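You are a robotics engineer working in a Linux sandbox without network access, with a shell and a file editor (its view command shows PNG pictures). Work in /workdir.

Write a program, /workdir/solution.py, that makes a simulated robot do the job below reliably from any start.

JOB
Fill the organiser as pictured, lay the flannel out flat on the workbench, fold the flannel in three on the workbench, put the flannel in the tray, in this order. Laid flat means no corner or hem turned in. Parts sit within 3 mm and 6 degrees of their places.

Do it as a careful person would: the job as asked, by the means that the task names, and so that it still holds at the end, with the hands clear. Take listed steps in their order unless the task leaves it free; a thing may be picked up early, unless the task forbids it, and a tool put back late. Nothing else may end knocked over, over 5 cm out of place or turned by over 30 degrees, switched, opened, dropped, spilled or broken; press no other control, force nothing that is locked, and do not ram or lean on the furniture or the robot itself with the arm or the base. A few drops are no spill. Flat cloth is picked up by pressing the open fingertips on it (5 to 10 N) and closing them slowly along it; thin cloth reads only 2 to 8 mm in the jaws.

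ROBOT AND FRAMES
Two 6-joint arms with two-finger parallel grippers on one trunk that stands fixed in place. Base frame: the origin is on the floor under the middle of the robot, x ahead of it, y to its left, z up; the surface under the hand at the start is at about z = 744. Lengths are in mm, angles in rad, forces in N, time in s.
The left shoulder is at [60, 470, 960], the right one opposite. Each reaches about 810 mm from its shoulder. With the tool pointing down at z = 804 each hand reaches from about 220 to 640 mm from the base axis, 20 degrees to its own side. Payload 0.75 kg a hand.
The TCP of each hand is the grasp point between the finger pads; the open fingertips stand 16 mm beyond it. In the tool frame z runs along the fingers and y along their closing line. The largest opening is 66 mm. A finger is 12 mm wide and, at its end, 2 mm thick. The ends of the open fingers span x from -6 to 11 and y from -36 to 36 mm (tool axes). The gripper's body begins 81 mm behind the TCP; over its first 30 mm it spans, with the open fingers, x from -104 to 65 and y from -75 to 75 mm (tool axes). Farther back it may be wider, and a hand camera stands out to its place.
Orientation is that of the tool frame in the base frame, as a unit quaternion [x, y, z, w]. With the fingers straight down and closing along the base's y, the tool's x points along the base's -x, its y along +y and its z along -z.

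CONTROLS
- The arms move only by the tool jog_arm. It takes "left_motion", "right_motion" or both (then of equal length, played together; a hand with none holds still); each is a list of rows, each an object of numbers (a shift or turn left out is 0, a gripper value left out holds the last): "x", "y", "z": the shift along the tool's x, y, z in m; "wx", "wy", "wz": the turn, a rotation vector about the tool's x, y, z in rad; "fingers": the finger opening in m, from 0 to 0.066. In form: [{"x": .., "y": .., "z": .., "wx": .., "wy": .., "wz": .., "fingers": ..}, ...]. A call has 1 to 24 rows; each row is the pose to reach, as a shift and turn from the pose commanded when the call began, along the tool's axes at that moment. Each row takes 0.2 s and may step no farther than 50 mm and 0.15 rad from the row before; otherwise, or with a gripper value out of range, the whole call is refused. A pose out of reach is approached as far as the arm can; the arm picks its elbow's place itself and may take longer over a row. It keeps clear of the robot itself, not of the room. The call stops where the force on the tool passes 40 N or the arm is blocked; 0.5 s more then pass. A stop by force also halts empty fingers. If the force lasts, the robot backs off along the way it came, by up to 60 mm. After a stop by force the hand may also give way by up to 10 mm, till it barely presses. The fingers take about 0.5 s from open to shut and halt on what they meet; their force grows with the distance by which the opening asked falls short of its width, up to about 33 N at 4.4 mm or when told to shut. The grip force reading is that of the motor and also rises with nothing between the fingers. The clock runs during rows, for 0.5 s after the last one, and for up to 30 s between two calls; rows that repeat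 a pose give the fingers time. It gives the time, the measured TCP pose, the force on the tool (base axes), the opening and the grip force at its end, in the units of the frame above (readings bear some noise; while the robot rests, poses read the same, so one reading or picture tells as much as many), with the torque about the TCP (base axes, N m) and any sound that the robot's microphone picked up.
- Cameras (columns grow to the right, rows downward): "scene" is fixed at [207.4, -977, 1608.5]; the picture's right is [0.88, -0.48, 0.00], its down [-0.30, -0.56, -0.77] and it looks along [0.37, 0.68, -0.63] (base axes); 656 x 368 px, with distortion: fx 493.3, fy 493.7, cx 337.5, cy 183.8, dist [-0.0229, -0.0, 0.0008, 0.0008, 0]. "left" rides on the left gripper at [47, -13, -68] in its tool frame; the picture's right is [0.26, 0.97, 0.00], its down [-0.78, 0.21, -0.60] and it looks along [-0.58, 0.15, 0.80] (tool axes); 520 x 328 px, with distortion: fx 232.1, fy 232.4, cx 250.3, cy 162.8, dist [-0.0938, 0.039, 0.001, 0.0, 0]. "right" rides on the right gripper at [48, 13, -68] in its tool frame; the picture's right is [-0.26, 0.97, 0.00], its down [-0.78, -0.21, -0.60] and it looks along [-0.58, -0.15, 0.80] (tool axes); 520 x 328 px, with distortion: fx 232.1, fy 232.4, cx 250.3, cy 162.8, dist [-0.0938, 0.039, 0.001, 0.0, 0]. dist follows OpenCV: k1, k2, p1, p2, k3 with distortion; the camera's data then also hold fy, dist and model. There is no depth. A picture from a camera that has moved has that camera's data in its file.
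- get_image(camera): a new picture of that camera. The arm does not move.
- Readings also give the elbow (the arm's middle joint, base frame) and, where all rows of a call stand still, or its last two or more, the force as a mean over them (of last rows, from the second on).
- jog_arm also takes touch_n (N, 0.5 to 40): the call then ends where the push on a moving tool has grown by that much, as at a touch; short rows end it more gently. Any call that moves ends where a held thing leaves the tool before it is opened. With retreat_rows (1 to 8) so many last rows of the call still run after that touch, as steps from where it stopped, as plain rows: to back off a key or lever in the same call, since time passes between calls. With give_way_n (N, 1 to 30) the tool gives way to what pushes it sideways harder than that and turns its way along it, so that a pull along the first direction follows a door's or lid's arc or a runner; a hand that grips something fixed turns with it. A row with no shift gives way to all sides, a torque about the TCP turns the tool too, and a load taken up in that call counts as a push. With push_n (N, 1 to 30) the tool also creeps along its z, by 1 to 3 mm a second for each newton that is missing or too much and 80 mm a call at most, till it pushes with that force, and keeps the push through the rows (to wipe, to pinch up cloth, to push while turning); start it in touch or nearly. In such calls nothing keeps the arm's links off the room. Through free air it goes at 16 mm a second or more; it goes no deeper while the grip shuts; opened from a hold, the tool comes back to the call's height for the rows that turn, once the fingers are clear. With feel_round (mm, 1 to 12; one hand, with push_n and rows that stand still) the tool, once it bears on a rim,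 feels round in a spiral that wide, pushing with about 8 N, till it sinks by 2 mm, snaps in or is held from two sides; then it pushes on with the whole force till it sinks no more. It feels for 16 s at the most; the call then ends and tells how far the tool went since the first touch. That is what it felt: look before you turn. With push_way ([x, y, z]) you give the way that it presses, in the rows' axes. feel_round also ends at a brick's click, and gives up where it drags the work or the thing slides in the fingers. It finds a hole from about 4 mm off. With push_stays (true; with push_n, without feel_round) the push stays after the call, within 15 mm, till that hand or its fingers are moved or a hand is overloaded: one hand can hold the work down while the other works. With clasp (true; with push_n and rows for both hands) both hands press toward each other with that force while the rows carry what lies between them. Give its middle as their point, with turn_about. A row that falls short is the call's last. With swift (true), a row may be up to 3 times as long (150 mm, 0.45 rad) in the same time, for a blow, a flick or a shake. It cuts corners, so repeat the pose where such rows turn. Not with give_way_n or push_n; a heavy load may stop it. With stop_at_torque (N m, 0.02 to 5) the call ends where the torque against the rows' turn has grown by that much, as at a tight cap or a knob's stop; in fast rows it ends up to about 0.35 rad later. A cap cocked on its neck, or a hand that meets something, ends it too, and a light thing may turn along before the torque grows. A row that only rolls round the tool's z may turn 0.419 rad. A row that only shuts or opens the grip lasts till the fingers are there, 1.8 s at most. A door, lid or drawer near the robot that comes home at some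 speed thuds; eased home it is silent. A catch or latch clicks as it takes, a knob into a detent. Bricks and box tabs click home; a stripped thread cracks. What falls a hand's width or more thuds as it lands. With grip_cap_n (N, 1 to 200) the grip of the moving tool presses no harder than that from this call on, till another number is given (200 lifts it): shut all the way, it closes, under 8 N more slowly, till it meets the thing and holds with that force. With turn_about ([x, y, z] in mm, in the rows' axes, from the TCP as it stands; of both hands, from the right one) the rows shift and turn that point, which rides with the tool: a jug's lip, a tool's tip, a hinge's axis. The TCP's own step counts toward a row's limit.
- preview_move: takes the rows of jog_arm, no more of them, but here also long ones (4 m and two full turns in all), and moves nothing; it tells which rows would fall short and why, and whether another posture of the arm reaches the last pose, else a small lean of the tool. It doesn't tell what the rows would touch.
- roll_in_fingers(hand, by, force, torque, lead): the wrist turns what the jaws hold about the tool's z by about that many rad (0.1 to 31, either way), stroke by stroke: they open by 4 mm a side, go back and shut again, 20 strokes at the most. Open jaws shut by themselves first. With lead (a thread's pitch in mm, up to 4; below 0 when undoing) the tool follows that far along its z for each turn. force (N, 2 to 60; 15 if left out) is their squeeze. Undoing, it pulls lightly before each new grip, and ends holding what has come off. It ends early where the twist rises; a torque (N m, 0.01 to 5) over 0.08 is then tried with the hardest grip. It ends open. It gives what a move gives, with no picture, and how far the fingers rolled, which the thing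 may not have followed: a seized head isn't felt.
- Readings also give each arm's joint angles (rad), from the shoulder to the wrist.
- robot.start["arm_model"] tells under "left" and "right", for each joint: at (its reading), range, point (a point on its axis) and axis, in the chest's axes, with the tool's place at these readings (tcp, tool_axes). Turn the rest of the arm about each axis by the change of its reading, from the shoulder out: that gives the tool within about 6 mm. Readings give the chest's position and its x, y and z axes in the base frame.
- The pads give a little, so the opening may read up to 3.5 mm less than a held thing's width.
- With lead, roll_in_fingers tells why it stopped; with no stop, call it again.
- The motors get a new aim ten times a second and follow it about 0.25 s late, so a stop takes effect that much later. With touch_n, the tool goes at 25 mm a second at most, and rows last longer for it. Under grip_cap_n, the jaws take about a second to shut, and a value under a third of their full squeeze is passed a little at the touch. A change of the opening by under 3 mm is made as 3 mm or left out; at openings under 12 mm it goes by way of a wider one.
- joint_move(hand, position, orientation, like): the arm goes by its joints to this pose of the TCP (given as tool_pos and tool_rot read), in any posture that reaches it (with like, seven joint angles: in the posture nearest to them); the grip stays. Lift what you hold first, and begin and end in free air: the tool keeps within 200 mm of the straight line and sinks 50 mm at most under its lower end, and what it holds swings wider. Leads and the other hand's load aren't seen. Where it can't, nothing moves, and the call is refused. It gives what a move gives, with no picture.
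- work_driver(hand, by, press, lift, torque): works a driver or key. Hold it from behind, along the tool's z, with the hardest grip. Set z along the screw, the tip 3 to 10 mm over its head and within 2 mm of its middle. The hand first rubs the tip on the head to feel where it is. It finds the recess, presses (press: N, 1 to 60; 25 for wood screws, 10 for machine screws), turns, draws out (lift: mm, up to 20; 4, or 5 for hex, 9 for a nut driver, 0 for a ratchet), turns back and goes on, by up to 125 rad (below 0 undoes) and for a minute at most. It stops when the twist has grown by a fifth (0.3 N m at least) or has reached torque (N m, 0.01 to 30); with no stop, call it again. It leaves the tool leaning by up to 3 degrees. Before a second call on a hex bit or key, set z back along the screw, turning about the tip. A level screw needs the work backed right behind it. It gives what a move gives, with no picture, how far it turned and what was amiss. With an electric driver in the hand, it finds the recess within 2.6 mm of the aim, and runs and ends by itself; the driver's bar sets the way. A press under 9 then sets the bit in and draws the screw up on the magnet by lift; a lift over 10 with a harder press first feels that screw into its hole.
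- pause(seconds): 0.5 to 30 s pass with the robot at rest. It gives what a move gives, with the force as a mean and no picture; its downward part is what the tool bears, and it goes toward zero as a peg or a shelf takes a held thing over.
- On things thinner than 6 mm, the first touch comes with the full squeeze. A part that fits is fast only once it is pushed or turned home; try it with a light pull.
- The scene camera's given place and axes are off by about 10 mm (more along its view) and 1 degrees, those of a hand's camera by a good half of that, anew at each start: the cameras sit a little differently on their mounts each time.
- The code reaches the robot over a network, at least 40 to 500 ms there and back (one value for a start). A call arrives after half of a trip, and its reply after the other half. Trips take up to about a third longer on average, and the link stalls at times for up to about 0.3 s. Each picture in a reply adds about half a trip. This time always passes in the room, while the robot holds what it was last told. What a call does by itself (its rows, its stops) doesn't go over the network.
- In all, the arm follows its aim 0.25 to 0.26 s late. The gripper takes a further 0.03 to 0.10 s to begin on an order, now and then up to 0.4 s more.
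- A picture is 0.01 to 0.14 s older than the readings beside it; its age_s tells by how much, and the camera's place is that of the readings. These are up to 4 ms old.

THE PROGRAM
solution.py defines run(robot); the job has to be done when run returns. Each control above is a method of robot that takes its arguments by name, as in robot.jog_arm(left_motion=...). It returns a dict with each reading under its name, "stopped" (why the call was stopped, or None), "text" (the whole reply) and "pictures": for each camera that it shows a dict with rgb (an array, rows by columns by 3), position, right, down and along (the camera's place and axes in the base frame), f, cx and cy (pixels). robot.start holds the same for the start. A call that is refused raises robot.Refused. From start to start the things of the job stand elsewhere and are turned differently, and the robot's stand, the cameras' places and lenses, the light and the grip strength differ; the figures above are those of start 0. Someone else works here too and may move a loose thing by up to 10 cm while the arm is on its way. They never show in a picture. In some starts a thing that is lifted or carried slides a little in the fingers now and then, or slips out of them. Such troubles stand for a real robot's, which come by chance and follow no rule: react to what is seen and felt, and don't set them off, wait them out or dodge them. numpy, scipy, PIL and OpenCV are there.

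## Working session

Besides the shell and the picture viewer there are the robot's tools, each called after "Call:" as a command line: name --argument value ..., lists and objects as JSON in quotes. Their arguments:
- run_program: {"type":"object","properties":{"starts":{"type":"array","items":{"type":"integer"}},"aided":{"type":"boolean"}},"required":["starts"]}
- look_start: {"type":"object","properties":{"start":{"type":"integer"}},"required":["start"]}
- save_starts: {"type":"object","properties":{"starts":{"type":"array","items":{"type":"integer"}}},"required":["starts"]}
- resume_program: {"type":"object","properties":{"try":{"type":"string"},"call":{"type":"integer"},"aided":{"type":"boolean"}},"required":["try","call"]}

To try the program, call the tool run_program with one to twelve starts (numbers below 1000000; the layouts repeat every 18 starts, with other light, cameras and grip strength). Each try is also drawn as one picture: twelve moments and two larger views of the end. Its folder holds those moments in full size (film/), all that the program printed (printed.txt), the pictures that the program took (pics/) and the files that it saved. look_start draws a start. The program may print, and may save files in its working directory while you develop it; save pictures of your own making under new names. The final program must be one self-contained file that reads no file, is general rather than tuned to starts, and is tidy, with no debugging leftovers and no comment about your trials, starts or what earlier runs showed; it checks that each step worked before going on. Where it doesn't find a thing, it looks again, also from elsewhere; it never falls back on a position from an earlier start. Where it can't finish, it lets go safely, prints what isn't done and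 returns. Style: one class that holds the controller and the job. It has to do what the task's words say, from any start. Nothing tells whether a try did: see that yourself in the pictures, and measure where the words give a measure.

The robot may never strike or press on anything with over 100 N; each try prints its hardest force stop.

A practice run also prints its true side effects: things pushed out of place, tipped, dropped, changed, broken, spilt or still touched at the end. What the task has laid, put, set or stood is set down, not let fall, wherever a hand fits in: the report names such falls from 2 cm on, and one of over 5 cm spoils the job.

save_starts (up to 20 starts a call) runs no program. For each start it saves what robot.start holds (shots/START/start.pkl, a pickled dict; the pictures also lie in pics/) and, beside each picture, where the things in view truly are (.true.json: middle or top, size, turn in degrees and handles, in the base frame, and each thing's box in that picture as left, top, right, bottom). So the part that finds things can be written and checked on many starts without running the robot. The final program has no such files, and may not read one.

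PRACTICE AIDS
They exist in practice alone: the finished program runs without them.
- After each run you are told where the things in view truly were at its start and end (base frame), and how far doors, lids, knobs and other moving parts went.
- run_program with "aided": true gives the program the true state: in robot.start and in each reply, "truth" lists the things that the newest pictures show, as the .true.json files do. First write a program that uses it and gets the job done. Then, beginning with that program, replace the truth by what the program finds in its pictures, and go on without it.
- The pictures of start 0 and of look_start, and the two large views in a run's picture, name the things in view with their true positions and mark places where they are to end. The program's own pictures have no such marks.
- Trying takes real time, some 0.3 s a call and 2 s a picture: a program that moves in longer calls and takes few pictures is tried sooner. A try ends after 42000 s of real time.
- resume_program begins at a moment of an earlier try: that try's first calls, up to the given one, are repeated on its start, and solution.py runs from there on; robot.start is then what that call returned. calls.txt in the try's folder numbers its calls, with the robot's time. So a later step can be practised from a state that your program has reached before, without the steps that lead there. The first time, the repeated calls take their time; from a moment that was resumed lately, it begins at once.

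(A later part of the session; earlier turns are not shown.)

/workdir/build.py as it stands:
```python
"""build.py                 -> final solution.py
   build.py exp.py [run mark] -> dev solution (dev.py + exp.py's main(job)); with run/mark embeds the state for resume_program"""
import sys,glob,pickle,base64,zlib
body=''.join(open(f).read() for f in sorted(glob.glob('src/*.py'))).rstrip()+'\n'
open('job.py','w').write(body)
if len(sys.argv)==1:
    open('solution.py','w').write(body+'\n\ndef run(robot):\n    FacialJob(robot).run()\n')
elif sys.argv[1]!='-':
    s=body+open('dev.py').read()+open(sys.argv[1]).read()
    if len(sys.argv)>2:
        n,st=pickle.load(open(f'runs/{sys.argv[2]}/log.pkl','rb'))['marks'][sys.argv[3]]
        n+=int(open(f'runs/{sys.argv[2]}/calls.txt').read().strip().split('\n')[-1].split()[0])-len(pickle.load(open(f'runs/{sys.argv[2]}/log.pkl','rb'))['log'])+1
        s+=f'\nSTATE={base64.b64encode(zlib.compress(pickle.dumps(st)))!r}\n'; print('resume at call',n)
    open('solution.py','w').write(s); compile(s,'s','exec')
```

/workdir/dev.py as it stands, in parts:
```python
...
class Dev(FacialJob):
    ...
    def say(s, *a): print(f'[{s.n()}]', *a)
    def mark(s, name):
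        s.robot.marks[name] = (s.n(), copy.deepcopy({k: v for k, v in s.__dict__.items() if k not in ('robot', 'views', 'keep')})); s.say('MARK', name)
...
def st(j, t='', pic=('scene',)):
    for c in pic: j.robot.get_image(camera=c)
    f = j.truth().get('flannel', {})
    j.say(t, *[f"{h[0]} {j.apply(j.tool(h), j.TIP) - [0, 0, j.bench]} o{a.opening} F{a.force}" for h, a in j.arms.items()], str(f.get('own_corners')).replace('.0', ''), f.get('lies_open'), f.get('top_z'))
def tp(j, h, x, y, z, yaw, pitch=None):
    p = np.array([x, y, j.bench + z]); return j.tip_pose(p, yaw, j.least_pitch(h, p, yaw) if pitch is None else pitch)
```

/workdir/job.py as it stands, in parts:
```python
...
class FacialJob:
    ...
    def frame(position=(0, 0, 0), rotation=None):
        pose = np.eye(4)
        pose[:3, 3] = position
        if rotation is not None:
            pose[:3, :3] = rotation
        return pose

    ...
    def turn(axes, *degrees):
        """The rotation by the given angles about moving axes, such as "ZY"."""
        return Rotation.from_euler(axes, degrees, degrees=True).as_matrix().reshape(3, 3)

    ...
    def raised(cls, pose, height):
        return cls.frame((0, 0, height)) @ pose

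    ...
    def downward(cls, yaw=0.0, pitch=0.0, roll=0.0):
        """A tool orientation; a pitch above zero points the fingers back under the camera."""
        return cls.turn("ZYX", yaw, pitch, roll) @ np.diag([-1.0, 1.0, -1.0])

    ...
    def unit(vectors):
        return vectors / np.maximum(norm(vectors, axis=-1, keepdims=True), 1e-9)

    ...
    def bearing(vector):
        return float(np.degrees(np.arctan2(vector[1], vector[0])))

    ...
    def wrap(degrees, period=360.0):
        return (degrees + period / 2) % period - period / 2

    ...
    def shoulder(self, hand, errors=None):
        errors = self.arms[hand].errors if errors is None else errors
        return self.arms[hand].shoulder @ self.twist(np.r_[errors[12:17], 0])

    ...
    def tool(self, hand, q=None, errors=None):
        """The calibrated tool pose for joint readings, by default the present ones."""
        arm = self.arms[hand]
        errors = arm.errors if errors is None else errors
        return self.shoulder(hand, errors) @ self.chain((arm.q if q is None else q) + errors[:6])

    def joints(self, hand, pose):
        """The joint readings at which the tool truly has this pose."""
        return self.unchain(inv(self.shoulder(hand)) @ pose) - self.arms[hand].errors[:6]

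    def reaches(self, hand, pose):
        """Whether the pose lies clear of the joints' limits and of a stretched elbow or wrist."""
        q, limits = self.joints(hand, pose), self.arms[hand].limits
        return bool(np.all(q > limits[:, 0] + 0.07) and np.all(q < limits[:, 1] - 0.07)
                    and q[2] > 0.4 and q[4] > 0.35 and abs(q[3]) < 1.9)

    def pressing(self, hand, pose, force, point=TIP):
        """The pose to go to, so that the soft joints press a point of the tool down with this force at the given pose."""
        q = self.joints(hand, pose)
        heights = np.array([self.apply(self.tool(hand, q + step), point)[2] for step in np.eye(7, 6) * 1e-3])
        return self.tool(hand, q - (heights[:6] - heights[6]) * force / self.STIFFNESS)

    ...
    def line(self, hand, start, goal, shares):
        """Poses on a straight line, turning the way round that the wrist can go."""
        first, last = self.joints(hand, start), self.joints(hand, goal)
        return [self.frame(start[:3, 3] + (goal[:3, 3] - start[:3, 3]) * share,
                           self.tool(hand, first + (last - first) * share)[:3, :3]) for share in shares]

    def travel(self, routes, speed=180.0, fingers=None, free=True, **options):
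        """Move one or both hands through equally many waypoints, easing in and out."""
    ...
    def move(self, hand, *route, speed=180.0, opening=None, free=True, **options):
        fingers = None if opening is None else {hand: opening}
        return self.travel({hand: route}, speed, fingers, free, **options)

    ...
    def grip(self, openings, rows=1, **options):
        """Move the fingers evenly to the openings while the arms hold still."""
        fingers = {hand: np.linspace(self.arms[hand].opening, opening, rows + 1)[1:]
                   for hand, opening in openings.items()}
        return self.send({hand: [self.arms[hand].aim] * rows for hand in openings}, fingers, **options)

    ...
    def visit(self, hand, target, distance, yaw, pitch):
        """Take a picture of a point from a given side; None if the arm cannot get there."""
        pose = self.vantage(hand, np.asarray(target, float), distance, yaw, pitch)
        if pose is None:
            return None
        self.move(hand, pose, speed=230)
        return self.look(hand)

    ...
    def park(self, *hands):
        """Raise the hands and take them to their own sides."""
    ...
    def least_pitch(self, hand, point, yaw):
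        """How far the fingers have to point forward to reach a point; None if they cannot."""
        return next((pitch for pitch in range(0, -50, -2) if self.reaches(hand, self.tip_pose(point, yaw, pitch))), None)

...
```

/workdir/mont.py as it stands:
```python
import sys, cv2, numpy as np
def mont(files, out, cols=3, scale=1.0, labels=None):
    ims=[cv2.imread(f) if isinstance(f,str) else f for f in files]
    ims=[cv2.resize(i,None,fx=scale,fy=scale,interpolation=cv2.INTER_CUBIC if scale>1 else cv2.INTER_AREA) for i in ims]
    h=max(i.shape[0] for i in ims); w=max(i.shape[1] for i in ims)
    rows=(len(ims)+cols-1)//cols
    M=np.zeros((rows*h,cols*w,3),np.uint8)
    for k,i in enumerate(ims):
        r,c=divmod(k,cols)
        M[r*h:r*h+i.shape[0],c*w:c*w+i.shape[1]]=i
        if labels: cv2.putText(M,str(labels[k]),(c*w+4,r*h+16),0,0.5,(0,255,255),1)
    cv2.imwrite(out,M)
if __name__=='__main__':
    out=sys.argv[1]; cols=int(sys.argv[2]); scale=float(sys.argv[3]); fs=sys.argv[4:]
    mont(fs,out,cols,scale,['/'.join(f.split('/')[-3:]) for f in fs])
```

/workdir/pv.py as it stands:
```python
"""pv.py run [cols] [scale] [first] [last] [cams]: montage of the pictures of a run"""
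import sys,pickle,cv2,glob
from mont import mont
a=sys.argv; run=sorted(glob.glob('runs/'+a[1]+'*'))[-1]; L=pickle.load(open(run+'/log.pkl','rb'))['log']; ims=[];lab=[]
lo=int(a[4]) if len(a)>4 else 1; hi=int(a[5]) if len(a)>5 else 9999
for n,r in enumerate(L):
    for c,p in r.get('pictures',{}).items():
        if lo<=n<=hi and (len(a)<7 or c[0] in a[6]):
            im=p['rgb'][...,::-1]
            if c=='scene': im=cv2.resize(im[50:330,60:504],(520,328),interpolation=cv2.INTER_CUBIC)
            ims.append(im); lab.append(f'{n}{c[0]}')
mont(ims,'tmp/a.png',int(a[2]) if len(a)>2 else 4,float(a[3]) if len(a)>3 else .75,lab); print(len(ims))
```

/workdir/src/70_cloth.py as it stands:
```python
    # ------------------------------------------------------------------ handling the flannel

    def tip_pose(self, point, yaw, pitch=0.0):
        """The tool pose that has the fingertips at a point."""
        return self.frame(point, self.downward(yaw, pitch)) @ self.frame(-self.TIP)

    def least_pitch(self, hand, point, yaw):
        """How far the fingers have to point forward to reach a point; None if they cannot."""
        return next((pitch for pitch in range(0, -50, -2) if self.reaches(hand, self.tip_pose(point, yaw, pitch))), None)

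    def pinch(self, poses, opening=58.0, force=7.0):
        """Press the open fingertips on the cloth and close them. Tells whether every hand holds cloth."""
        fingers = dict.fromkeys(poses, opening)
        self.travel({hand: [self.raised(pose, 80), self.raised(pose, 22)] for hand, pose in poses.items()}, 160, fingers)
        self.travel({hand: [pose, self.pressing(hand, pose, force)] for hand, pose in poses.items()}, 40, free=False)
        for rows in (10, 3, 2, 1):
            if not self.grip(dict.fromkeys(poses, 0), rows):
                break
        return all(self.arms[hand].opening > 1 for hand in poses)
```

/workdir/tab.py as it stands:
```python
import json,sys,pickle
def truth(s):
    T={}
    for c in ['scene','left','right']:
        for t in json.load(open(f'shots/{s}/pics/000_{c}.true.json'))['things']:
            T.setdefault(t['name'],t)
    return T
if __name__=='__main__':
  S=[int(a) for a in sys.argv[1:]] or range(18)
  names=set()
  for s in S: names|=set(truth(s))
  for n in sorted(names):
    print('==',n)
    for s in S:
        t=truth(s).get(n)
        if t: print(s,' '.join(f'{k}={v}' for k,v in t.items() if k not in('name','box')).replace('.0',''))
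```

Call:
resume_program --try "009_start0" --call 45 --aided true

```text
start 0: the program ran to its end; ended at 156 s after 29 calls; force stops 0; side effects: none; picture: runs/013_start0/film.png
truly, at the start (base frame, mm): cleanser bottle middle [406.0, 219.0, 796.0], turned -88.0 degrees; rose toner flask middle [407.0, 470.0, 761.0], turned -13.0 degrees; serum dropper bottle middle [331.0, 353.0, 791.0], turned -50.0 degrees; clay mask pot middle [323.0, 291.0, 775.0], turned -88.0 degrees; mask mixing cup middle [337.0, 188.0, 774.0], turned 34.0 degrees; eye balm pot middle [275.0, 372.0, 773.0], turned -168.0 degrees; flannel middle [488.0, 2.0, 762.0], its own corners [[511.0, -90.0, 747.0], [502.0, -19.0, 747.0], [526.0, 185.0, 755.0], [633.0, -32.0, 749.0]], 41% lying open; workbench top [641.0, -41.0, 744.0], turned -88.0 degrees; cloth tray top [488.0, -311.0, 748.0], turned -115.0 degrees; tray middle [488.0, -311.0, 754.0], turned -115.0 degrees; facial kit board middle [437.0, 296.0, 748.0], turned -88.0 degrees
truly, at the end (base frame, mm): cleanser bottle middle [406.0, 219.0, 796.0], turned -88.0 degrees; rose toner flask middle [407.0, 470.0, 761.0], turned -13.0 degrees; serum dropper bottle middle [331.0, 353.0, 791.0], turned -50.0 degrees; clay mask pot middle [323.0, 291.0, 775.0], turned -88.0 degrees; mask mixing cup middle [337.0, 188.0, 774.0], turned 34.0 degrees; eye balm pot middle [275.0, 372.0, 773.0], turned -168.0 degrees; flannel middle [453.0, -31.0, 752.0], its own corners [[316.0, -96.0, 747.0], [327.0, 41.0, 747.0], [630.0, 97.0, 747.0], [649.0, -104.0, 749.0]], 76% lying open; workbench top [641.0, -41.0, 744.0], turned -88.0 degrees; cloth tray top [488.0, -311.0, 748.0], turned -115.0 degrees; facial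 kit board middle [437.0, 296.0, 748.0], turned -88.0 degrees; facial organiser middle [532.0, 300.0, 765.0], turned -88.0 degrees
```

```bash
cd /workdir && cat runs/013_start0/out.txt; python3 pv.py 013
```

```text
[1]  l [319.5  18.7 252.6] o29.7 F[-4.8  7.7 -1.9] r [ 326.7 -450.8  271.1] o66.0 F[8.9 0.1 0.7] [[510, -67, 760], [461, -16, 753], [350, 139, 747], [566, 39, 749]] 0.4 801.0
   [call 4] STOPPED stopped in row 9 (left hand): the held thing left the tool; the commanded pose is now the measured one
[6] pinched l [380.1 113.1   3.3] o3.6 F[ 2.  -1.8  2. ] r [515.4  51.2   7. ] o4.2 F[-7.6 -6.4  0.9] [[507, -59, 747], [465, -13, 755], [382, 126, 747], [544, 59, 747]] 0.36 801.0
[8] lifted l [384.  107.9  59.8] o3.6 F[ 3.  -2.1 -6.5] r [522.5  51.7  61.5] o3.9 F[14.7 17.5 -7.1] [[509, -57, 755], [468, 5, 749], [386, 121, 803], [546, 64, 788]] 0.35 821.0
[13] up l [401.4  61.  432.9] o3.3 F[ 1.6 -1.8 -4.3] r [405.1 -66.4 438.6] o3.9 F[ 2.2  1.9 -5.2] [[421, -89, 837], [418, 46, 804], [404, 58, 1197], [435, -79, 1182]] 0.13 1207.0
[13] MARK hang
[15] back l [301.2  61.1 423.6] o3.3 F[  3.2 -13.    3.1] r [305.4 -64.2 426.9] o3.9 F[ 2.2 12.2  3.1] [[320, -82, 824], [318, 52, 793], [304, 59, 1186], [335, -76, 1170]] 0.13 1195.0
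[17] touch l [303.4  62.6 334.1] o3.3 F[-1.7  1.4  2.8] r [309.7 -67.3 337.9] o3.9 F[ 0.5 -0.5  4.8] [[300, -97, 747], [320, 36, 747], [311, 59, 1094], [338, -79, 1072]] 0.16 1102.0
[19] half l [451.3  64.7 164.8] o3.3 F[-7.9 11.2  1.1] r [463.  -73.5 170.7] o3.9 F[ -6.8 -11.8  -1.2] [[296, -100, 747], [319, 41, 747], [464, 58, 920], [487, -87, 894]] 0.44 929.0
[21] down l [617.3  60.8  11.3] o3.3 F[-11.5  10.4   7.2] r [630.9 -69.2  19.3] o3.9 F[-8.6 -9.2  4.1] [[316, -96, 747], [327, 41, 747], [628, 52, 770], [652, -93, 752]] 0.73 781.0
[24] free l [595.2  64.2 110.8] o54.0 F[ 12.9 -13.2  -4.5] r [608.1 -71.4 122.1] o53.7 F[14.7 12.9 -5.2] [[316, -96, 747], [327, 41, 747], [630, 97, 747], [649, -104, 749]] 0.76 781.0
[29] free l [325.1 451.3 271.1] o54.0 F[ 7.5 -1.3  1.8] r [317.1 -43.  331.4] o65.7 F[ -6.8 -10.5  -8. ] [[316, -96, 747], [327, 41, 747], [630, 97, 747], [649, -104, 749]] 0.76 781.0
[29] MARK laid
13
```

View /workdir/tmp/a.png

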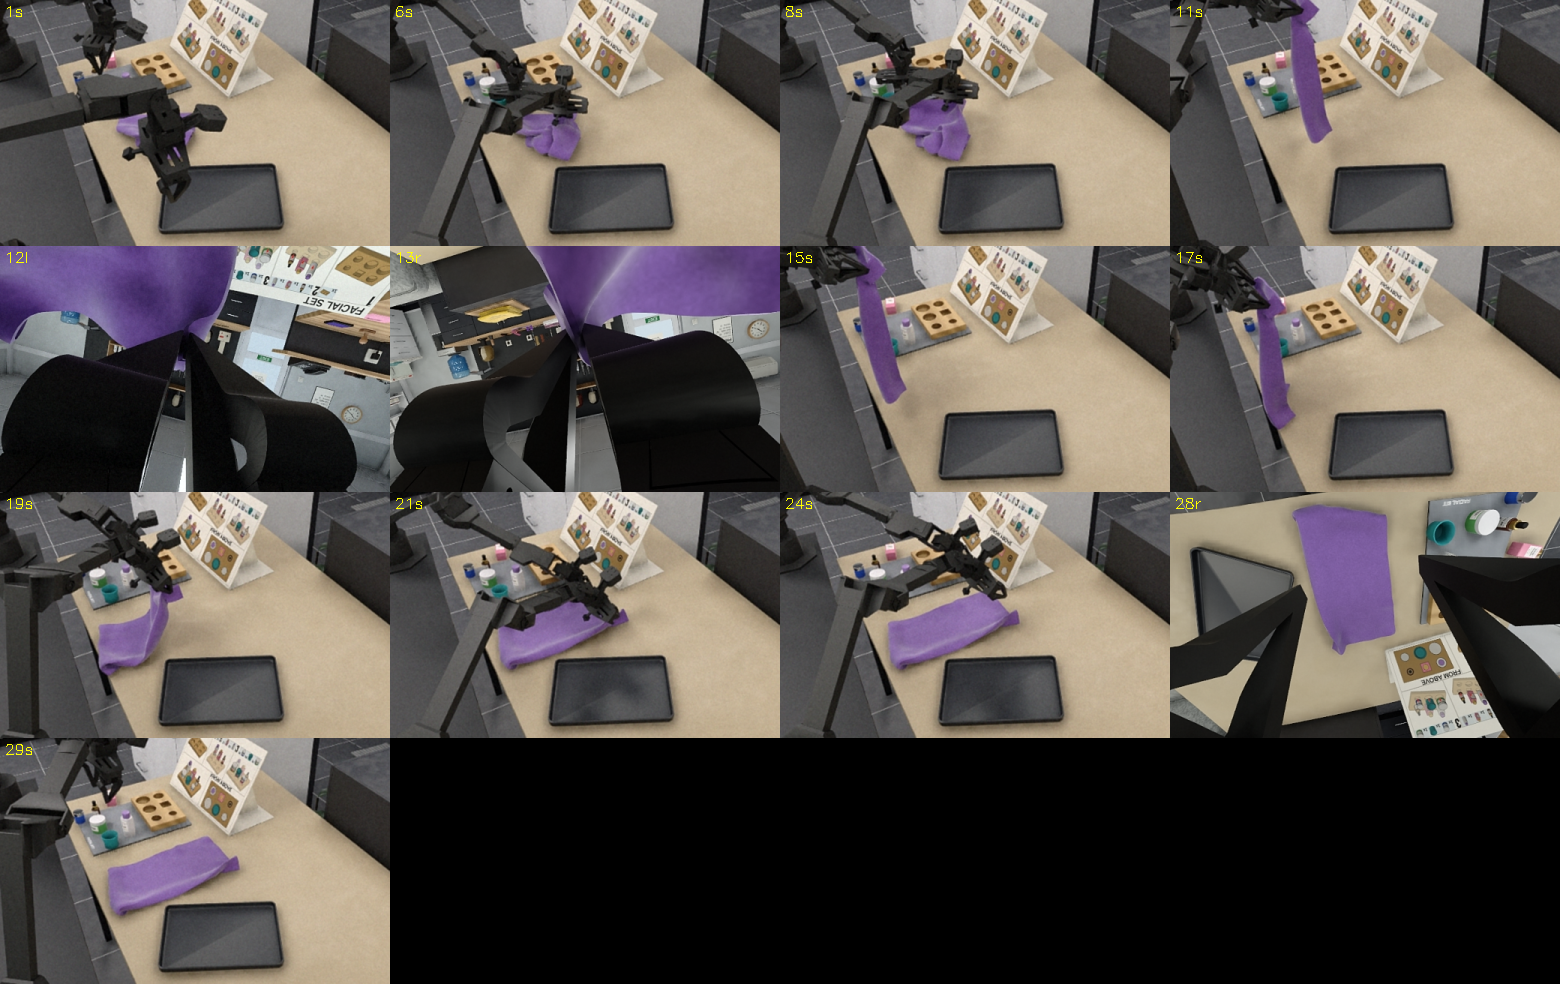

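```bash
cd /workdir
cat > lay.py <<'E'
import numpy as np,cv2
from tab import truth
def rect(c,size,yaw):
    a=np.radians(yaw);R=np.array([[np.cos(a),-np.sin(a)],[np.sin(a),np.cos(a)]])
    return np.array(c[:2])+(np.array([[1,1],[-1,1],[-1,-1],[1,-1]])*np.array(size[:2])/2)@R.T
def px(P,k=.3): P=np.array(P)[...,:2]; return np.round(np.stack([(700-P[...,1])*k,(950-P[...,0])*k],-1)).astype(np.int32)
def draw(s):
    im=np.full((250,390,3),255,np.uint8); D=truth(s)
    for n,t in D.items():
        if n=='flannel': cv2.polylines(im,[px(t['corners'])],True,(200,0,200)); continue
        cv2.polylines(im,[px(rect(t.get('centre') or t['top'],t['size'],t['yaw']))],True,(0,0,0))
    for y in (470,-470):
        for r in (590,730): cv2.circle(im,tuple(map(int,px([60,y]))),int(r*.3),(0,180,0) if y>0 else (0,0,255))
    return im
if __name__=='__main__':
    from mont import mont
    mont([draw(s) for s in range(18)],'tmp/a.png',4,1,list(range(18)))
    print(set(n for s in range(18) for n in truth(s)))
E
python3 lay.py
```

```text
{'facial organiser', 'tray', 'eye balm pot', 'facial leaflet', 'clay mask pot', 'cleanser bottle', 'mask mixing cup', 'workbench', 'flannel', 'cloth tray', 'facial kit board', 'rose toner flask', 'serum dropper bottle'}
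```

View /workdir/tmp/a.png

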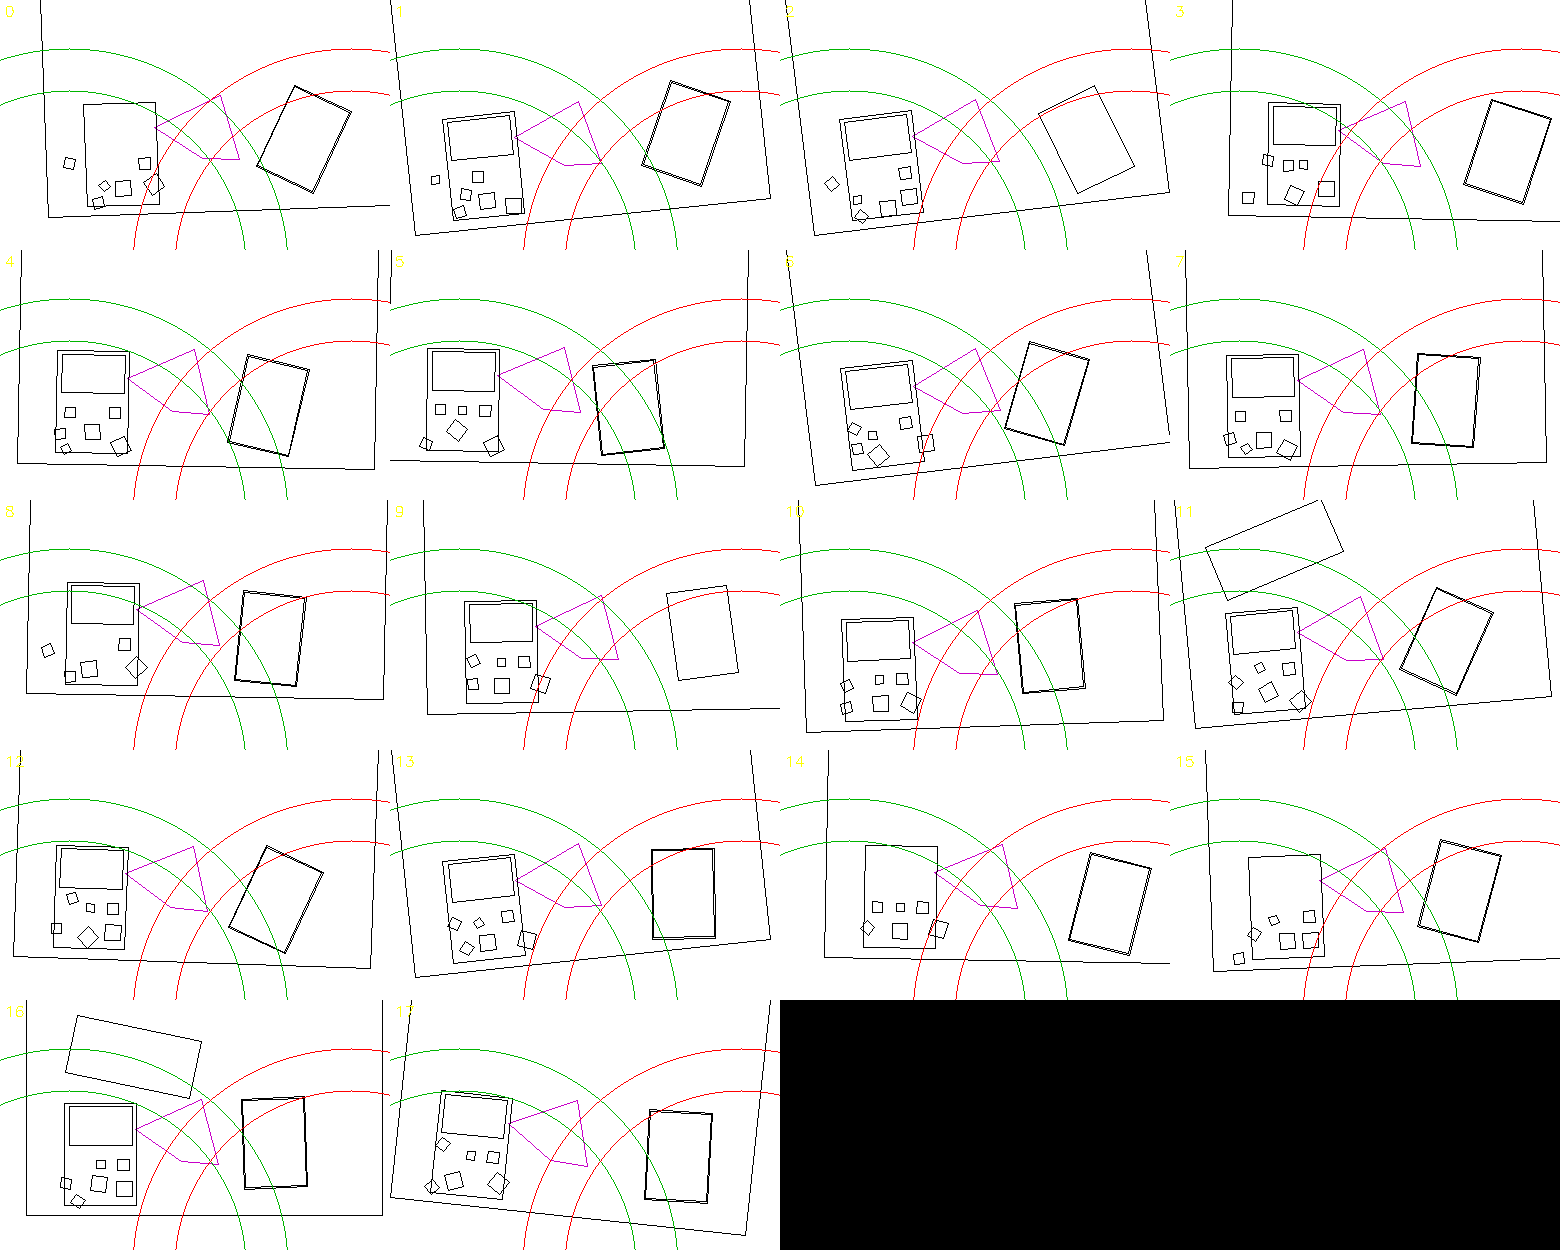

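```bash
cd /workdir && cat >> src/70_cloth.py <<'E'
    def slide(self, strokes, force=5.0):
        """Press the open fingertips on the cloth and slide it; each stroke is a first and a last pose."""
        self.travel({hand: [self.raised(first, 80), self.raised(first, 22)] for hand, (first, _) in strokes.items()},
                    160, dict.fromkeys(strokes, self.WIDE))
        self.travel({hand: [first] + [self.pressing(hand, pose, force)
                                      for pose in self.line(hand, first, last, np.linspace(0, 1, 5))]
                     for hand, (first, last) in strokes.items()}, 55, free=False)
        self.travel({hand: [self.raised(last, 80)] for hand, (_, last) in strokes.items()})

E
cat >> dev.py <<'E'
def corners(j, off=(3, 4)): return np.array(j.truth()['flannel']['own_corners'])[:, :2] + off
E
cat > e3.py <<'E'
def main(j):
    L,R='left','right'; st(j)
    C=corners(j); u=j.unit(C[3]-C[2]); n=np.array([u[1],-u[0]]); p=(C[2]+C[3])/2+25*n
    j.move(R,j.frame((150,-560,1000),j.downward(-30)) if 0 else j.tool(R))
    j.slide({L:(tp(j,L,*p,3,-25),tp(j,L,440,10,3,-50))}); st(j,'slid')
    j.visit(L,(420,0,750),360,-30,10); j.mark('slid')
    C=corners(j); u=j.unit(C[3]-C[2]); n=np.array([u[1],-u[0]]); b=j.bearing(u)+90
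    P={L:tp(j,L,*(C[2]+14*u+30*n),4,b-90),R:tp(j,R,*(C[3]-14*u+30*n),4,b+90)}
    j.pinch(P,50); st(j,'pinched',('scene',L,R))
    def both(x,z,w=103,y=0,p=0,q=0): return {h:[j.frame((x,y+s*w,j.bench+z),j.turn('Y',q)@j.downward(-s*90,p))@j.frame(-j.TIP)] for h,s in j.SIDE.items()}
    j.travel({h:[j.raised(P[h],40)] for h in P},80); st(j,'lifted')
    j.travel(both(400,200,p=-20,q=-20),80,free=False)
    j.travel(both(330,420,p=-35,q=-50),80,free=False); st(j,'up',('scene',L,R)); j.mark('hang')
    j.travel(both(260,400,p=-35,q=-40),80,free=False); st(j,'back')
    j.travel(both(280,330,p=-35,q=-30),80,free=False); st(j,'touch')
    j.travel(both(450,170,p=-30,q=-20),80,free=False); st(j,'half')
    j.travel(both(610,15,p=-25,q=-20),80,free=False); st(j,'down')
    j.grip({L:54,R:54},3); j.travel(both(600,120,p=-25,q=-25),80); st(j,'free')
    j.park(L); j.grip({R:66}); j.visit(R,(440,0,750),450,10,15); st(j,'free')
    j.mark('laid')
E
python3 build.py e3.py 008_start0 surveyed
```

```text
resume at call 28
```

Call:
resume_program --try "008_start0" --call 28 --aided true

```text
start 0: the program ran to its end; ended at 81 s after 8 calls; force stops 0; side effects: none; picture: runs/014_start0/film.png
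truly, at the start (base frame, mm): cleanser bottle middle [406.0, 219.0, 796.0], turned -88.0 degrees; rose toner flask middle [407.0, 470.0, 761.0], turned -13.0 degrees; serum dropper bottle middle [331.0, 353.0, 791.0], turned -50.0 degrees; clay mask pot middle [323.0, 291.0, 775.0], turned -88.0 degrees; mask mixing cup middle [337.0, 188.0, 774.0], turned 34.0 degrees; eye balm pot middle [275.0, 372.0, 773.0], turned -168.0 degrees; flannel middle [488.0, 2.0, 762.0], its own corners [[511.0, -90.0, 747.0], [502.0, -19.0, 747.0], [526.0, 185.0, 755.0], [633.0, -32.0, 749.0]], 41% lying open; workbench top [641.0, -41.0, 744.0], turned -88.0 degrees; cloth tray top [488.0, -311.0, 748.0], turned -115.0 degrees; tray middle [488.0, -311.0, 754.0], turned -115.0 degrees; facial kit board middle [437.0, 296.0, 748.0], turned -88.0 degrees
truly, at the end (base frame, mm): cleanser bottle middle [406.0, 219.0, 796.0], turned -88.0 degrees; rose toner flask middle [407.0, 470.0, 761.0], turned -13.0 degrees; serum dropper bottle middle [331.0, 353.0, 791.0], turned -50.0 degrees; clay mask pot middle [323.0, 291.0, 775.0], turned -88.0 degrees; mask mixing cup middle [337.0, 188.0, 774.0], turned 34.0 degrees; eye balm pot middle [275.0, 372.0, 773.0], turned -168.0 degrees; flannel middle [413.0, -26.0, 763.0], its own corners [[472.0, -97.0, 764.0], [440.0, -41.0, 747.0], [449.0, 148.0, 747.0], [543.0, -16.0, 749.0]], 34% lying open; workbench top [641.0, -41.0, 744.0], turned -88.0 degrees; cloth tray top [488.0, -311.0, 748.0], turned -115.0 degrees; tray middle [488.0, -311.0, 754.0], turned -115.0 degrees; facial kit board middle [437.0, 296.0, 748.0], turned -88.0 degrees; facial organiser middle [532.0, 300.0, 765.0], turned -88.0 degrees
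```

```bash
cd /workdir && cat runs/014_start0/out.txt; python3 pv.py 014
```

```text
[1]  l [326.2 450.4 271.8] o66.0 F[ 8.6 -0.5  0.8] r [ 327.1 -450.5  271.1] o66.0 F[8.8 1.1 0.5] [[511, -90, 747], [502, -19, 747], [526, 185, 755], [633, -32, 749]] 0.41 801.0
[6] slid l [439.9  11.1  82.8] o66.0 F[ 3.2 -2.6 -6.3] r [ 326.8 -450.3  271.2] o66.0 F[-3.5 -1.  -3.6] [[472, -97, 764], [440, -41, 747], [449, 148, 747], [543, -16, 749]] 0.34 806.0
[8] MARK slid
Traceback (most recent call last):
  File "solution.py", line 724, in run
    try: main(job)
         ~~~~^^^^^
  File "solution.py", line 742, in main
    j.pinch(P,50); st(j,'pinched',('scene',L,R))
    ~~~~~~~^^^^^^
  File "solution.py", line 676, in pinch
    self.travel({hand: [self.raised(pose, 80), self.raised(pose, 22)] for hand, pose in poses.items()}, 160, fingers)
    ~~~~~~~~~~~^^^^^^^^^^^^^^^^^^^^^^^^^^^^^^^^^^^^^^^^^^^^^^^^^^^^^^^^^^^^^^^^^^^^^^^^^^^^^^^^^^^^^^^^^^^^^^^^^^^^^^
  File "solution.py", line 265, in travel
    count = int(marks[-1]) + (1 if marks[-1] < 0.5 else 2)
            ~~~^^^^^^^^^^^
ValueError: cannot convert float NaN to integer

3
```

View /workdir/tmp/a.png

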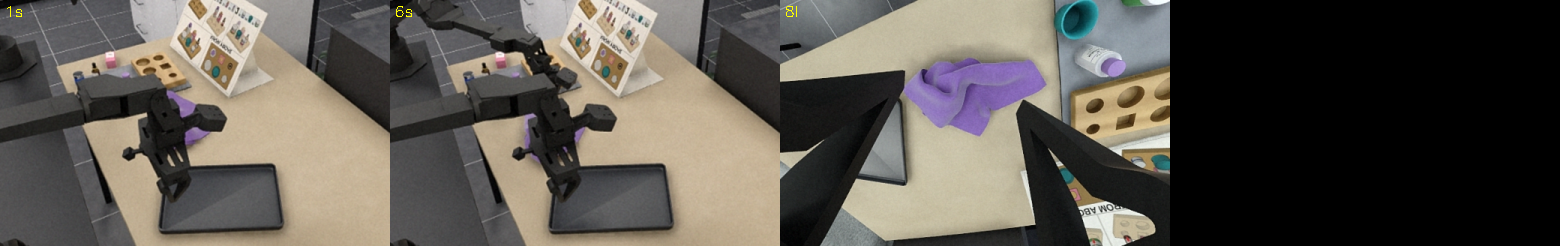

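```bash
cd /workdir && cat >> dev.py <<'E'
def near(j, h, p, yaw, z=3):
    for d in sorted(range(-60, 61, 3), key=abs):
        y = j.wrap(yaw + d + 45 * j.SIDE[h], 180) - 45 * j.SIDE[h]; t = j.least_pitch(h, np.r_[p, j.bench + z], y)
        if t is not None and t > -40: j.say('grasp', h, p, 'yaw', round(y), 'off', d, 'pitch', t); return tp(j, h, *p, z, y, t)
def leaned(j, h, p, R, least=0):
    p = np.array(p, float) + [0, 0, j.bench]; o = j.unit(np.r_[(p - j.arms[h].shoulder[:3, 3])[:2], 0])
    for a in range(least, 90, 2):
        M = j.frame(p, Rotation.from_rotvec(np.cross(o, [0, 0, 1]) * np.radians(a)).as_matrix() @ R) @ j.frame(-j.TIP)
        if j.joints(h, M)[2] > .7: break
    if not j.reaches(h, M): j.say('limit', h, p, a, j.joints(h, M))
    return M
E
cat > e3.py <<'E'
def main(j):
    L,R='left','right'; st(j)
    j.slide({L:(tp(j,L,470,-20,6,-40),tp(j,L,350,-45,6,-60))}); st(j,'slid')
    j.visit(L,(420,0,750),360,-30,10); j.mark('slid')
    C=corners(j); u=j.unit(C[3]-C[2]); n=np.array([u[1],-u[0]]); b=j.bearing(u)+90
    P={L:near(j,L,C[2]+9*u+9*n,b-45),R:near(j,R,C[3]-9*u+9*n,b+45)}
    j.pinch(P,50); st(j,'pinched',('scene',L,R))
    def both(x,z,w=97,y=0,p=0): return {h:[leaned(j,h,(x,y+s*w,z),j.downward(-s*45),p)] for h,s in j.SIDE.items()}
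    j.travel({h:[j.raised(P[h],40)] for h in P},80); st(j,'lifted')
    j.travel(both(400,200,p=20),80,free=False)
    j.travel(both(330,430,p=40),80,free=False); st(j,'up',('scene',L,R)); j.mark('hang')
    j.travel(both(260,410,p=40),80,free=False); st(j,'back')
    j.travel(both(300,340,p=30),80,free=False); st(j,'touch')
    j.travel(both(480,170,p=20),80,free=False); st(j,'half')
    j.travel(both(630,15),80,free=False); st(j,'down')
    j.grip({L:54,R:54},3); j.travel(both(620,120),80); st(j,'free')
    j.park(L); j.grip({R:66}); j.visit(R,(440,0,750),450,10,15); st(j,'free')
    j.mark('laid')
E
python3 build.py e3.py 008_start0 surveyed
```

```text
resume at call 28
```

Call:
resume_program --try "008_start0" --call 28 --aided true

```text
start 0: the program ran to its end; ended at 143 s after 37 calls; force stops 0; side effects: none; picture: runs/015_start0/film.png
truly, at the start (base frame, mm): cleanser bottle middle [406.0, 219.0, 796.0], turned -88.0 degrees; rose toner flask middle [407.0, 470.0, 761.0], turned -13.0 degrees; serum dropper bottle middle [331.0, 353.0, 791.0], turned -50.0 degrees; clay mask pot middle [323.0, 291.0, 775.0], turned -88.0 degrees; mask mixing cup middle [337.0, 188.0, 774.0], turned 34.0 degrees; eye balm pot middle [275.0, 372.0, 773.0], turned -168.0 degrees; flannel middle [488.0, 2.0, 762.0], its own corners [[511.0, -90.0, 747.0], [502.0, -19.0, 747.0], [526.0, 185.0, 755.0], [633.0, -32.0, 749.0]], 41% lying open; workbench top [641.0, -41.0, 744.0], turned -88.0 degrees; cloth tray top [488.0, -311.0, 748.0], turned -115.0 degrees; tray middle [488.0, -311.0, 754.0], turned -115.0 degrees; facial kit board middle [437.0, 296.0, 748.0], turned -88.0 degrees
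truly, at the end (base frame, mm): cleanser bottle middle [406.0, 219.0, 796.0], turned -88.0 degrees; rose toner flask middle [407.0, 470.0, 761.0], turned -13.0 degrees; serum dropper bottle middle [331.0, 353.0, 791.0], turned -50.0 degrees; clay mask pot middle [323.0, 291.0, 775.0], turned -88.0 degrees; mask mixing cup middle [337.0, 188.0, 774.0], turned 34.0 degrees; eye balm pot middle [275.0, 372.0, 773.0], turned -168.0 degrees; flannel middle [463.0, -17.0, 748.0], its own corners [[263.0, -144.0, 748.0], [275.0, 103.0, 754.0], [652.0, 109.0, 747.0], [651.0, -129.0, 755.0]], 100% lying open; workbench top [641.0, -41.0, 744.0], turned -88.0 degrees; cloth tray top [488.0, -311.0, 748.0], turned -115.0 degrees; facial kit board middle [437.0, 296.0, 748.0], turned -88.0 degrees; facial organiser middle [532.0, 300.0, 765.0], turned -88.0 degrees
```

```bash
cd /workdir && cat runs/015_start0/out.txt; python3 pv.py 015
```

```text
[1]  l [326.2 450.4 271.8] o66.0 F[ 8.6 -0.5  0.8] r [ 327.1 -450.5  271.1] o66.0 F[8.8 1.1 0.5] [[511, -90, 747], [502, -19, 747], [526, 185, 755], [633, -32, 749]] 0.41 801.0
[5] slid l [349.7 -45.   88.6] o66.0 F[ 1.2 -1.6 -5.3] r [ 326.8 -450.8  271.1] o66.0 F[9.4 0.1 1.8] [[408, -116, 751], [427, -34, 747], [510, 133, 747], [528, -113, 749]] 0.43 793.0
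[7] MARK slid
[7] grasp left [504.7 127.4] yaw -41 off 0 pitch 0
[7] grasp right [ 521.4 -100.7] yaw 49 off 0 pitch -2
   [call 10] STOPPED stopped in row 9 (left hand): the held thing left the tool; the commanded pose is now the measured one
[14] pinched l [498.4 119.7   2.2] o3.3 F[ 3.5 -5.   3.1] r [514.8 -92.4   4.7] o4.5 F[-12.8 -10.9   1.6] [[411, -113, 747], [428, -33, 747], [499, 110, 746], [514, -95, 751]] 0.45 791.0
[16] lifted l [506.6 119.6  58.7] o3.3 F[ 0.7 -3.1 -6.3] r [524.7 -92.6  62.8] o4.5 F[ 1.   3.8 -7. ] [[412, -115, 755], [429, -32, 747], [508, 110, 804], [523, -96, 810]] 0.45 818.0
[21] up l [334.4  99.1 425.1] o3.3 F[ 1.1 -1.6 -4.5] r [334.4 -98.7 430.1] o4.5 F[ 1.6  1.1 -5.9] [[339, -146, 812], [320, 91, 807], [333, 92, 1172], [331, -102, 1179]] 0.07 1204.0
[21] MARK hang
[23] back l [264.5  97.6 406.9] o3.3 F[ 5.1 -8.5  6.6] r [265.2 -99.2 407. ] o4.5 F[5.  8.6 5.8] [[251, -137, 787], [270, 103, 788], [263, 92, 1153], [262, -102, 1155]] 0.08 1179.0
[25] touch l [302.   99.3 337.5] o3.3 F[-4.1  5.  -1.9] r [304.5 -98.4 339.9] o4.5 F[-4.2 -6.8 -5.2] [[250, -139, 747], [276, 106, 751], [301, 93, 1084], [302, -101, 1088]] 0.16 1107.0
[27] half l [481.3 100.9 166.8] o3.0 F[-9.4  9.4 -1.4] r [ 482.5 -100.3  168. ] o4.5 F[-9.8 -8.9 -2. ] [[253, -139, 748], [277, 104, 754], [482, 91, 912], [481, -103, 916]] 0.62 930.0
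[29] down l [630.5 102.6  11. ] o3.0 F[-17.   10.2   3.4] r [ 631.4 -101.5   12.6] o4.5 F[-18.2 -11.    3.4] [[263, -144, 748], [275, 103, 754], [631, 91, 758], [629, -107, 761]] 0.97 779.0
[32] free l [621.7 102.8 116.7] o54.0 F[ 1.4 -2.  -7. ] r [ 623.  -101.3  119.4] o54.3 F[ 1.4  1.  -6.9] [[263, -144, 748], [275, 103, 754], [652, 109, 747], [651, -129, 755]] 1.0 756.0
[37] free l [326.3 449.4 270.6] o54.0 F[ 8.6 -1.   1.5] r [316.9 -41.1 331.2] o66.0 F[ -9.9 -14.7  -8.8] [[263, -144, 748], [275, 103, 754], [652, 109, 747], [651, -129, 755]] 1.0 756.0
[37] MARK laid
17
```

View /workdir/tmp/a.png

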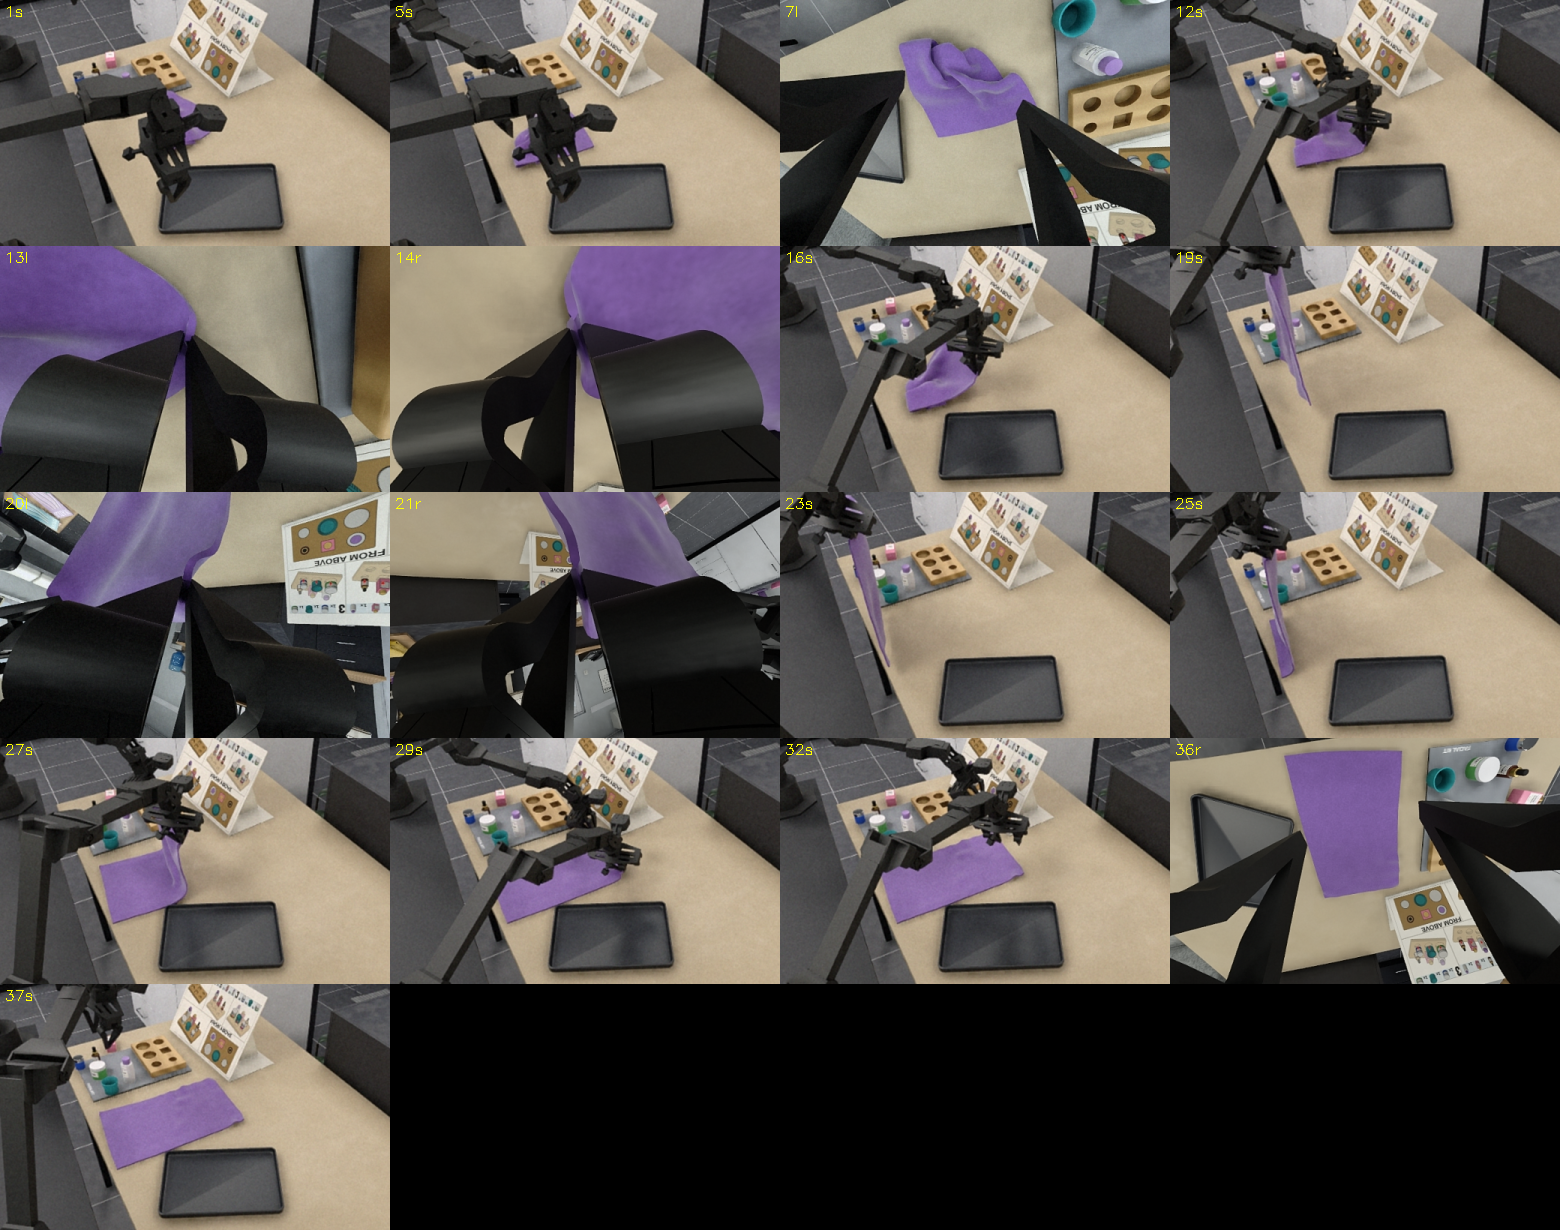

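```bash
cd /workdir
cat > e3.py <<'E'
def fold(j,a,b,way,span):
    L,R='left','right'; C=corners(j); u=j.unit(C[b]-C[a]); n=-way*np.array([u[1],-u[0]]); br=j.bearing(u)+90
    y0=90+45*way
    P={L:tp(j,L,*(C[a]+9*u+9*n),3,br-y0),R:tp(j,R,*(C[b]-9*u+9*n),3,br+y0)}
    j.pinch(P,50); st(j,'pinched',('scene',L,R)); m=(C[a]+C[b])/2
    def both(d,z,k): return {h:leaned(j,h,(*(m+d*n-s*99*u),z),j.downward(br-s*(y0-way*90*k))) for h,s in j.SIDE.items()}
    def go(*ws): j.travel({h:[both(*w)[h] for w in ws] for h in P},70,free=False)
    j.travel({h:[both(35,35,0)[h]] for h in P},70); st(j,'lifted')
    go((span*.33,80,.3),(span/2,95,.5)); st(j,'apex')
    go((span*.7,75,.8),(span-22,22,1)); st(j,'down',('scene',L,R))
    j.grip({L:50,R:50},3); go((span-15,120,1)); st(j,'free')
    j.park(L); j.grip({R:66}); j.visit(R,(480,0,750),380,10,15); j.park(R); st(j,'free')
def main(j):
    L,R='left','right'; st(j)
    fold(j,1,0,1,258); j.mark('fold1')
    fold(j,2,3,-1,250); j.mark('fold2')
E
python3 build.py e3.py 015_start0 laid
```

```text
resume at call 65
```

Call:
resume_program --try "015_start0" --call 65 --aided true

```text
start 0: the program ran to its end; ended at 238 s after 48 calls; force stops 0; side effects: none; picture: runs/016_start0/film.png
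truly, at the start (base frame, mm): cleanser bottle middle [406.0, 219.0, 796.0], turned -88.0 degrees; rose toner flask middle [407.0, 470.0, 761.0], turned -13.0 degrees; serum dropper bottle middle [331.0, 353.0, 791.0], turned -50.0 degrees; clay mask pot middle [323.0, 291.0, 775.0], turned -88.0 degrees; mask mixing cup middle [337.0, 188.0, 774.0], turned 34.0 degrees; eye balm pot middle [275.0, 372.0, 773.0], turned -168.0 degrees; flannel middle [488.0, 2.0, 762.0], its own corners [[511.0, -90.0, 747.0], [502.0, -19.0, 747.0], [526.0, 185.0, 755.0], [633.0, -32.0, 749.0]], 41% lying open; workbench top [641.0, -41.0, 744.0], turned -88.0 degrees; cloth tray top [488.0, -311.0, 748.0], turned -115.0 degrees; tray middle [488.0, -311.0, 754.0], turned -115.0 degrees; facial kit board middle [437.0, 296.0, 748.0], turned -88.0 degrees
truly, at the end (base frame, mm): cleanser bottle middle [406.0, 219.0, 796.0], turned -88.0 degrees; rose toner flask middle [407.0, 470.0, 761.0], turned -13.0 degrees; serum dropper bottle middle [331.0, 353.0, 791.0], turned -50.0 degrees; mask mixing cup middle [337.0, 188.0, 774.0], turned 34.0 degrees; eye balm pot middle [275.0, 372.0, 773.0], turned -168.0 degrees; flannel middle [439.0, -14.0, 756.0], its own corners [[442.0, -141.0, 769.0], [451.0, 99.0, 759.0], [370.0, 109.0, 761.0], [351.0, -127.0, 747.0]], 36% lying open; workbench top [641.0, -41.0, 744.0], turned -88.0 degrees; cloth tray top [488.0, -311.0, 748.0], turned -115.0 degrees; facial kit board middle [437.0, 296.0, 748.0], turned -88.0 degrees; tray middle [488.0, -311.0, 754.0], turned -115.0 degrees; facial organiser middle [532.0, 300.0, 765.0], turned -88.0 degrees
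```

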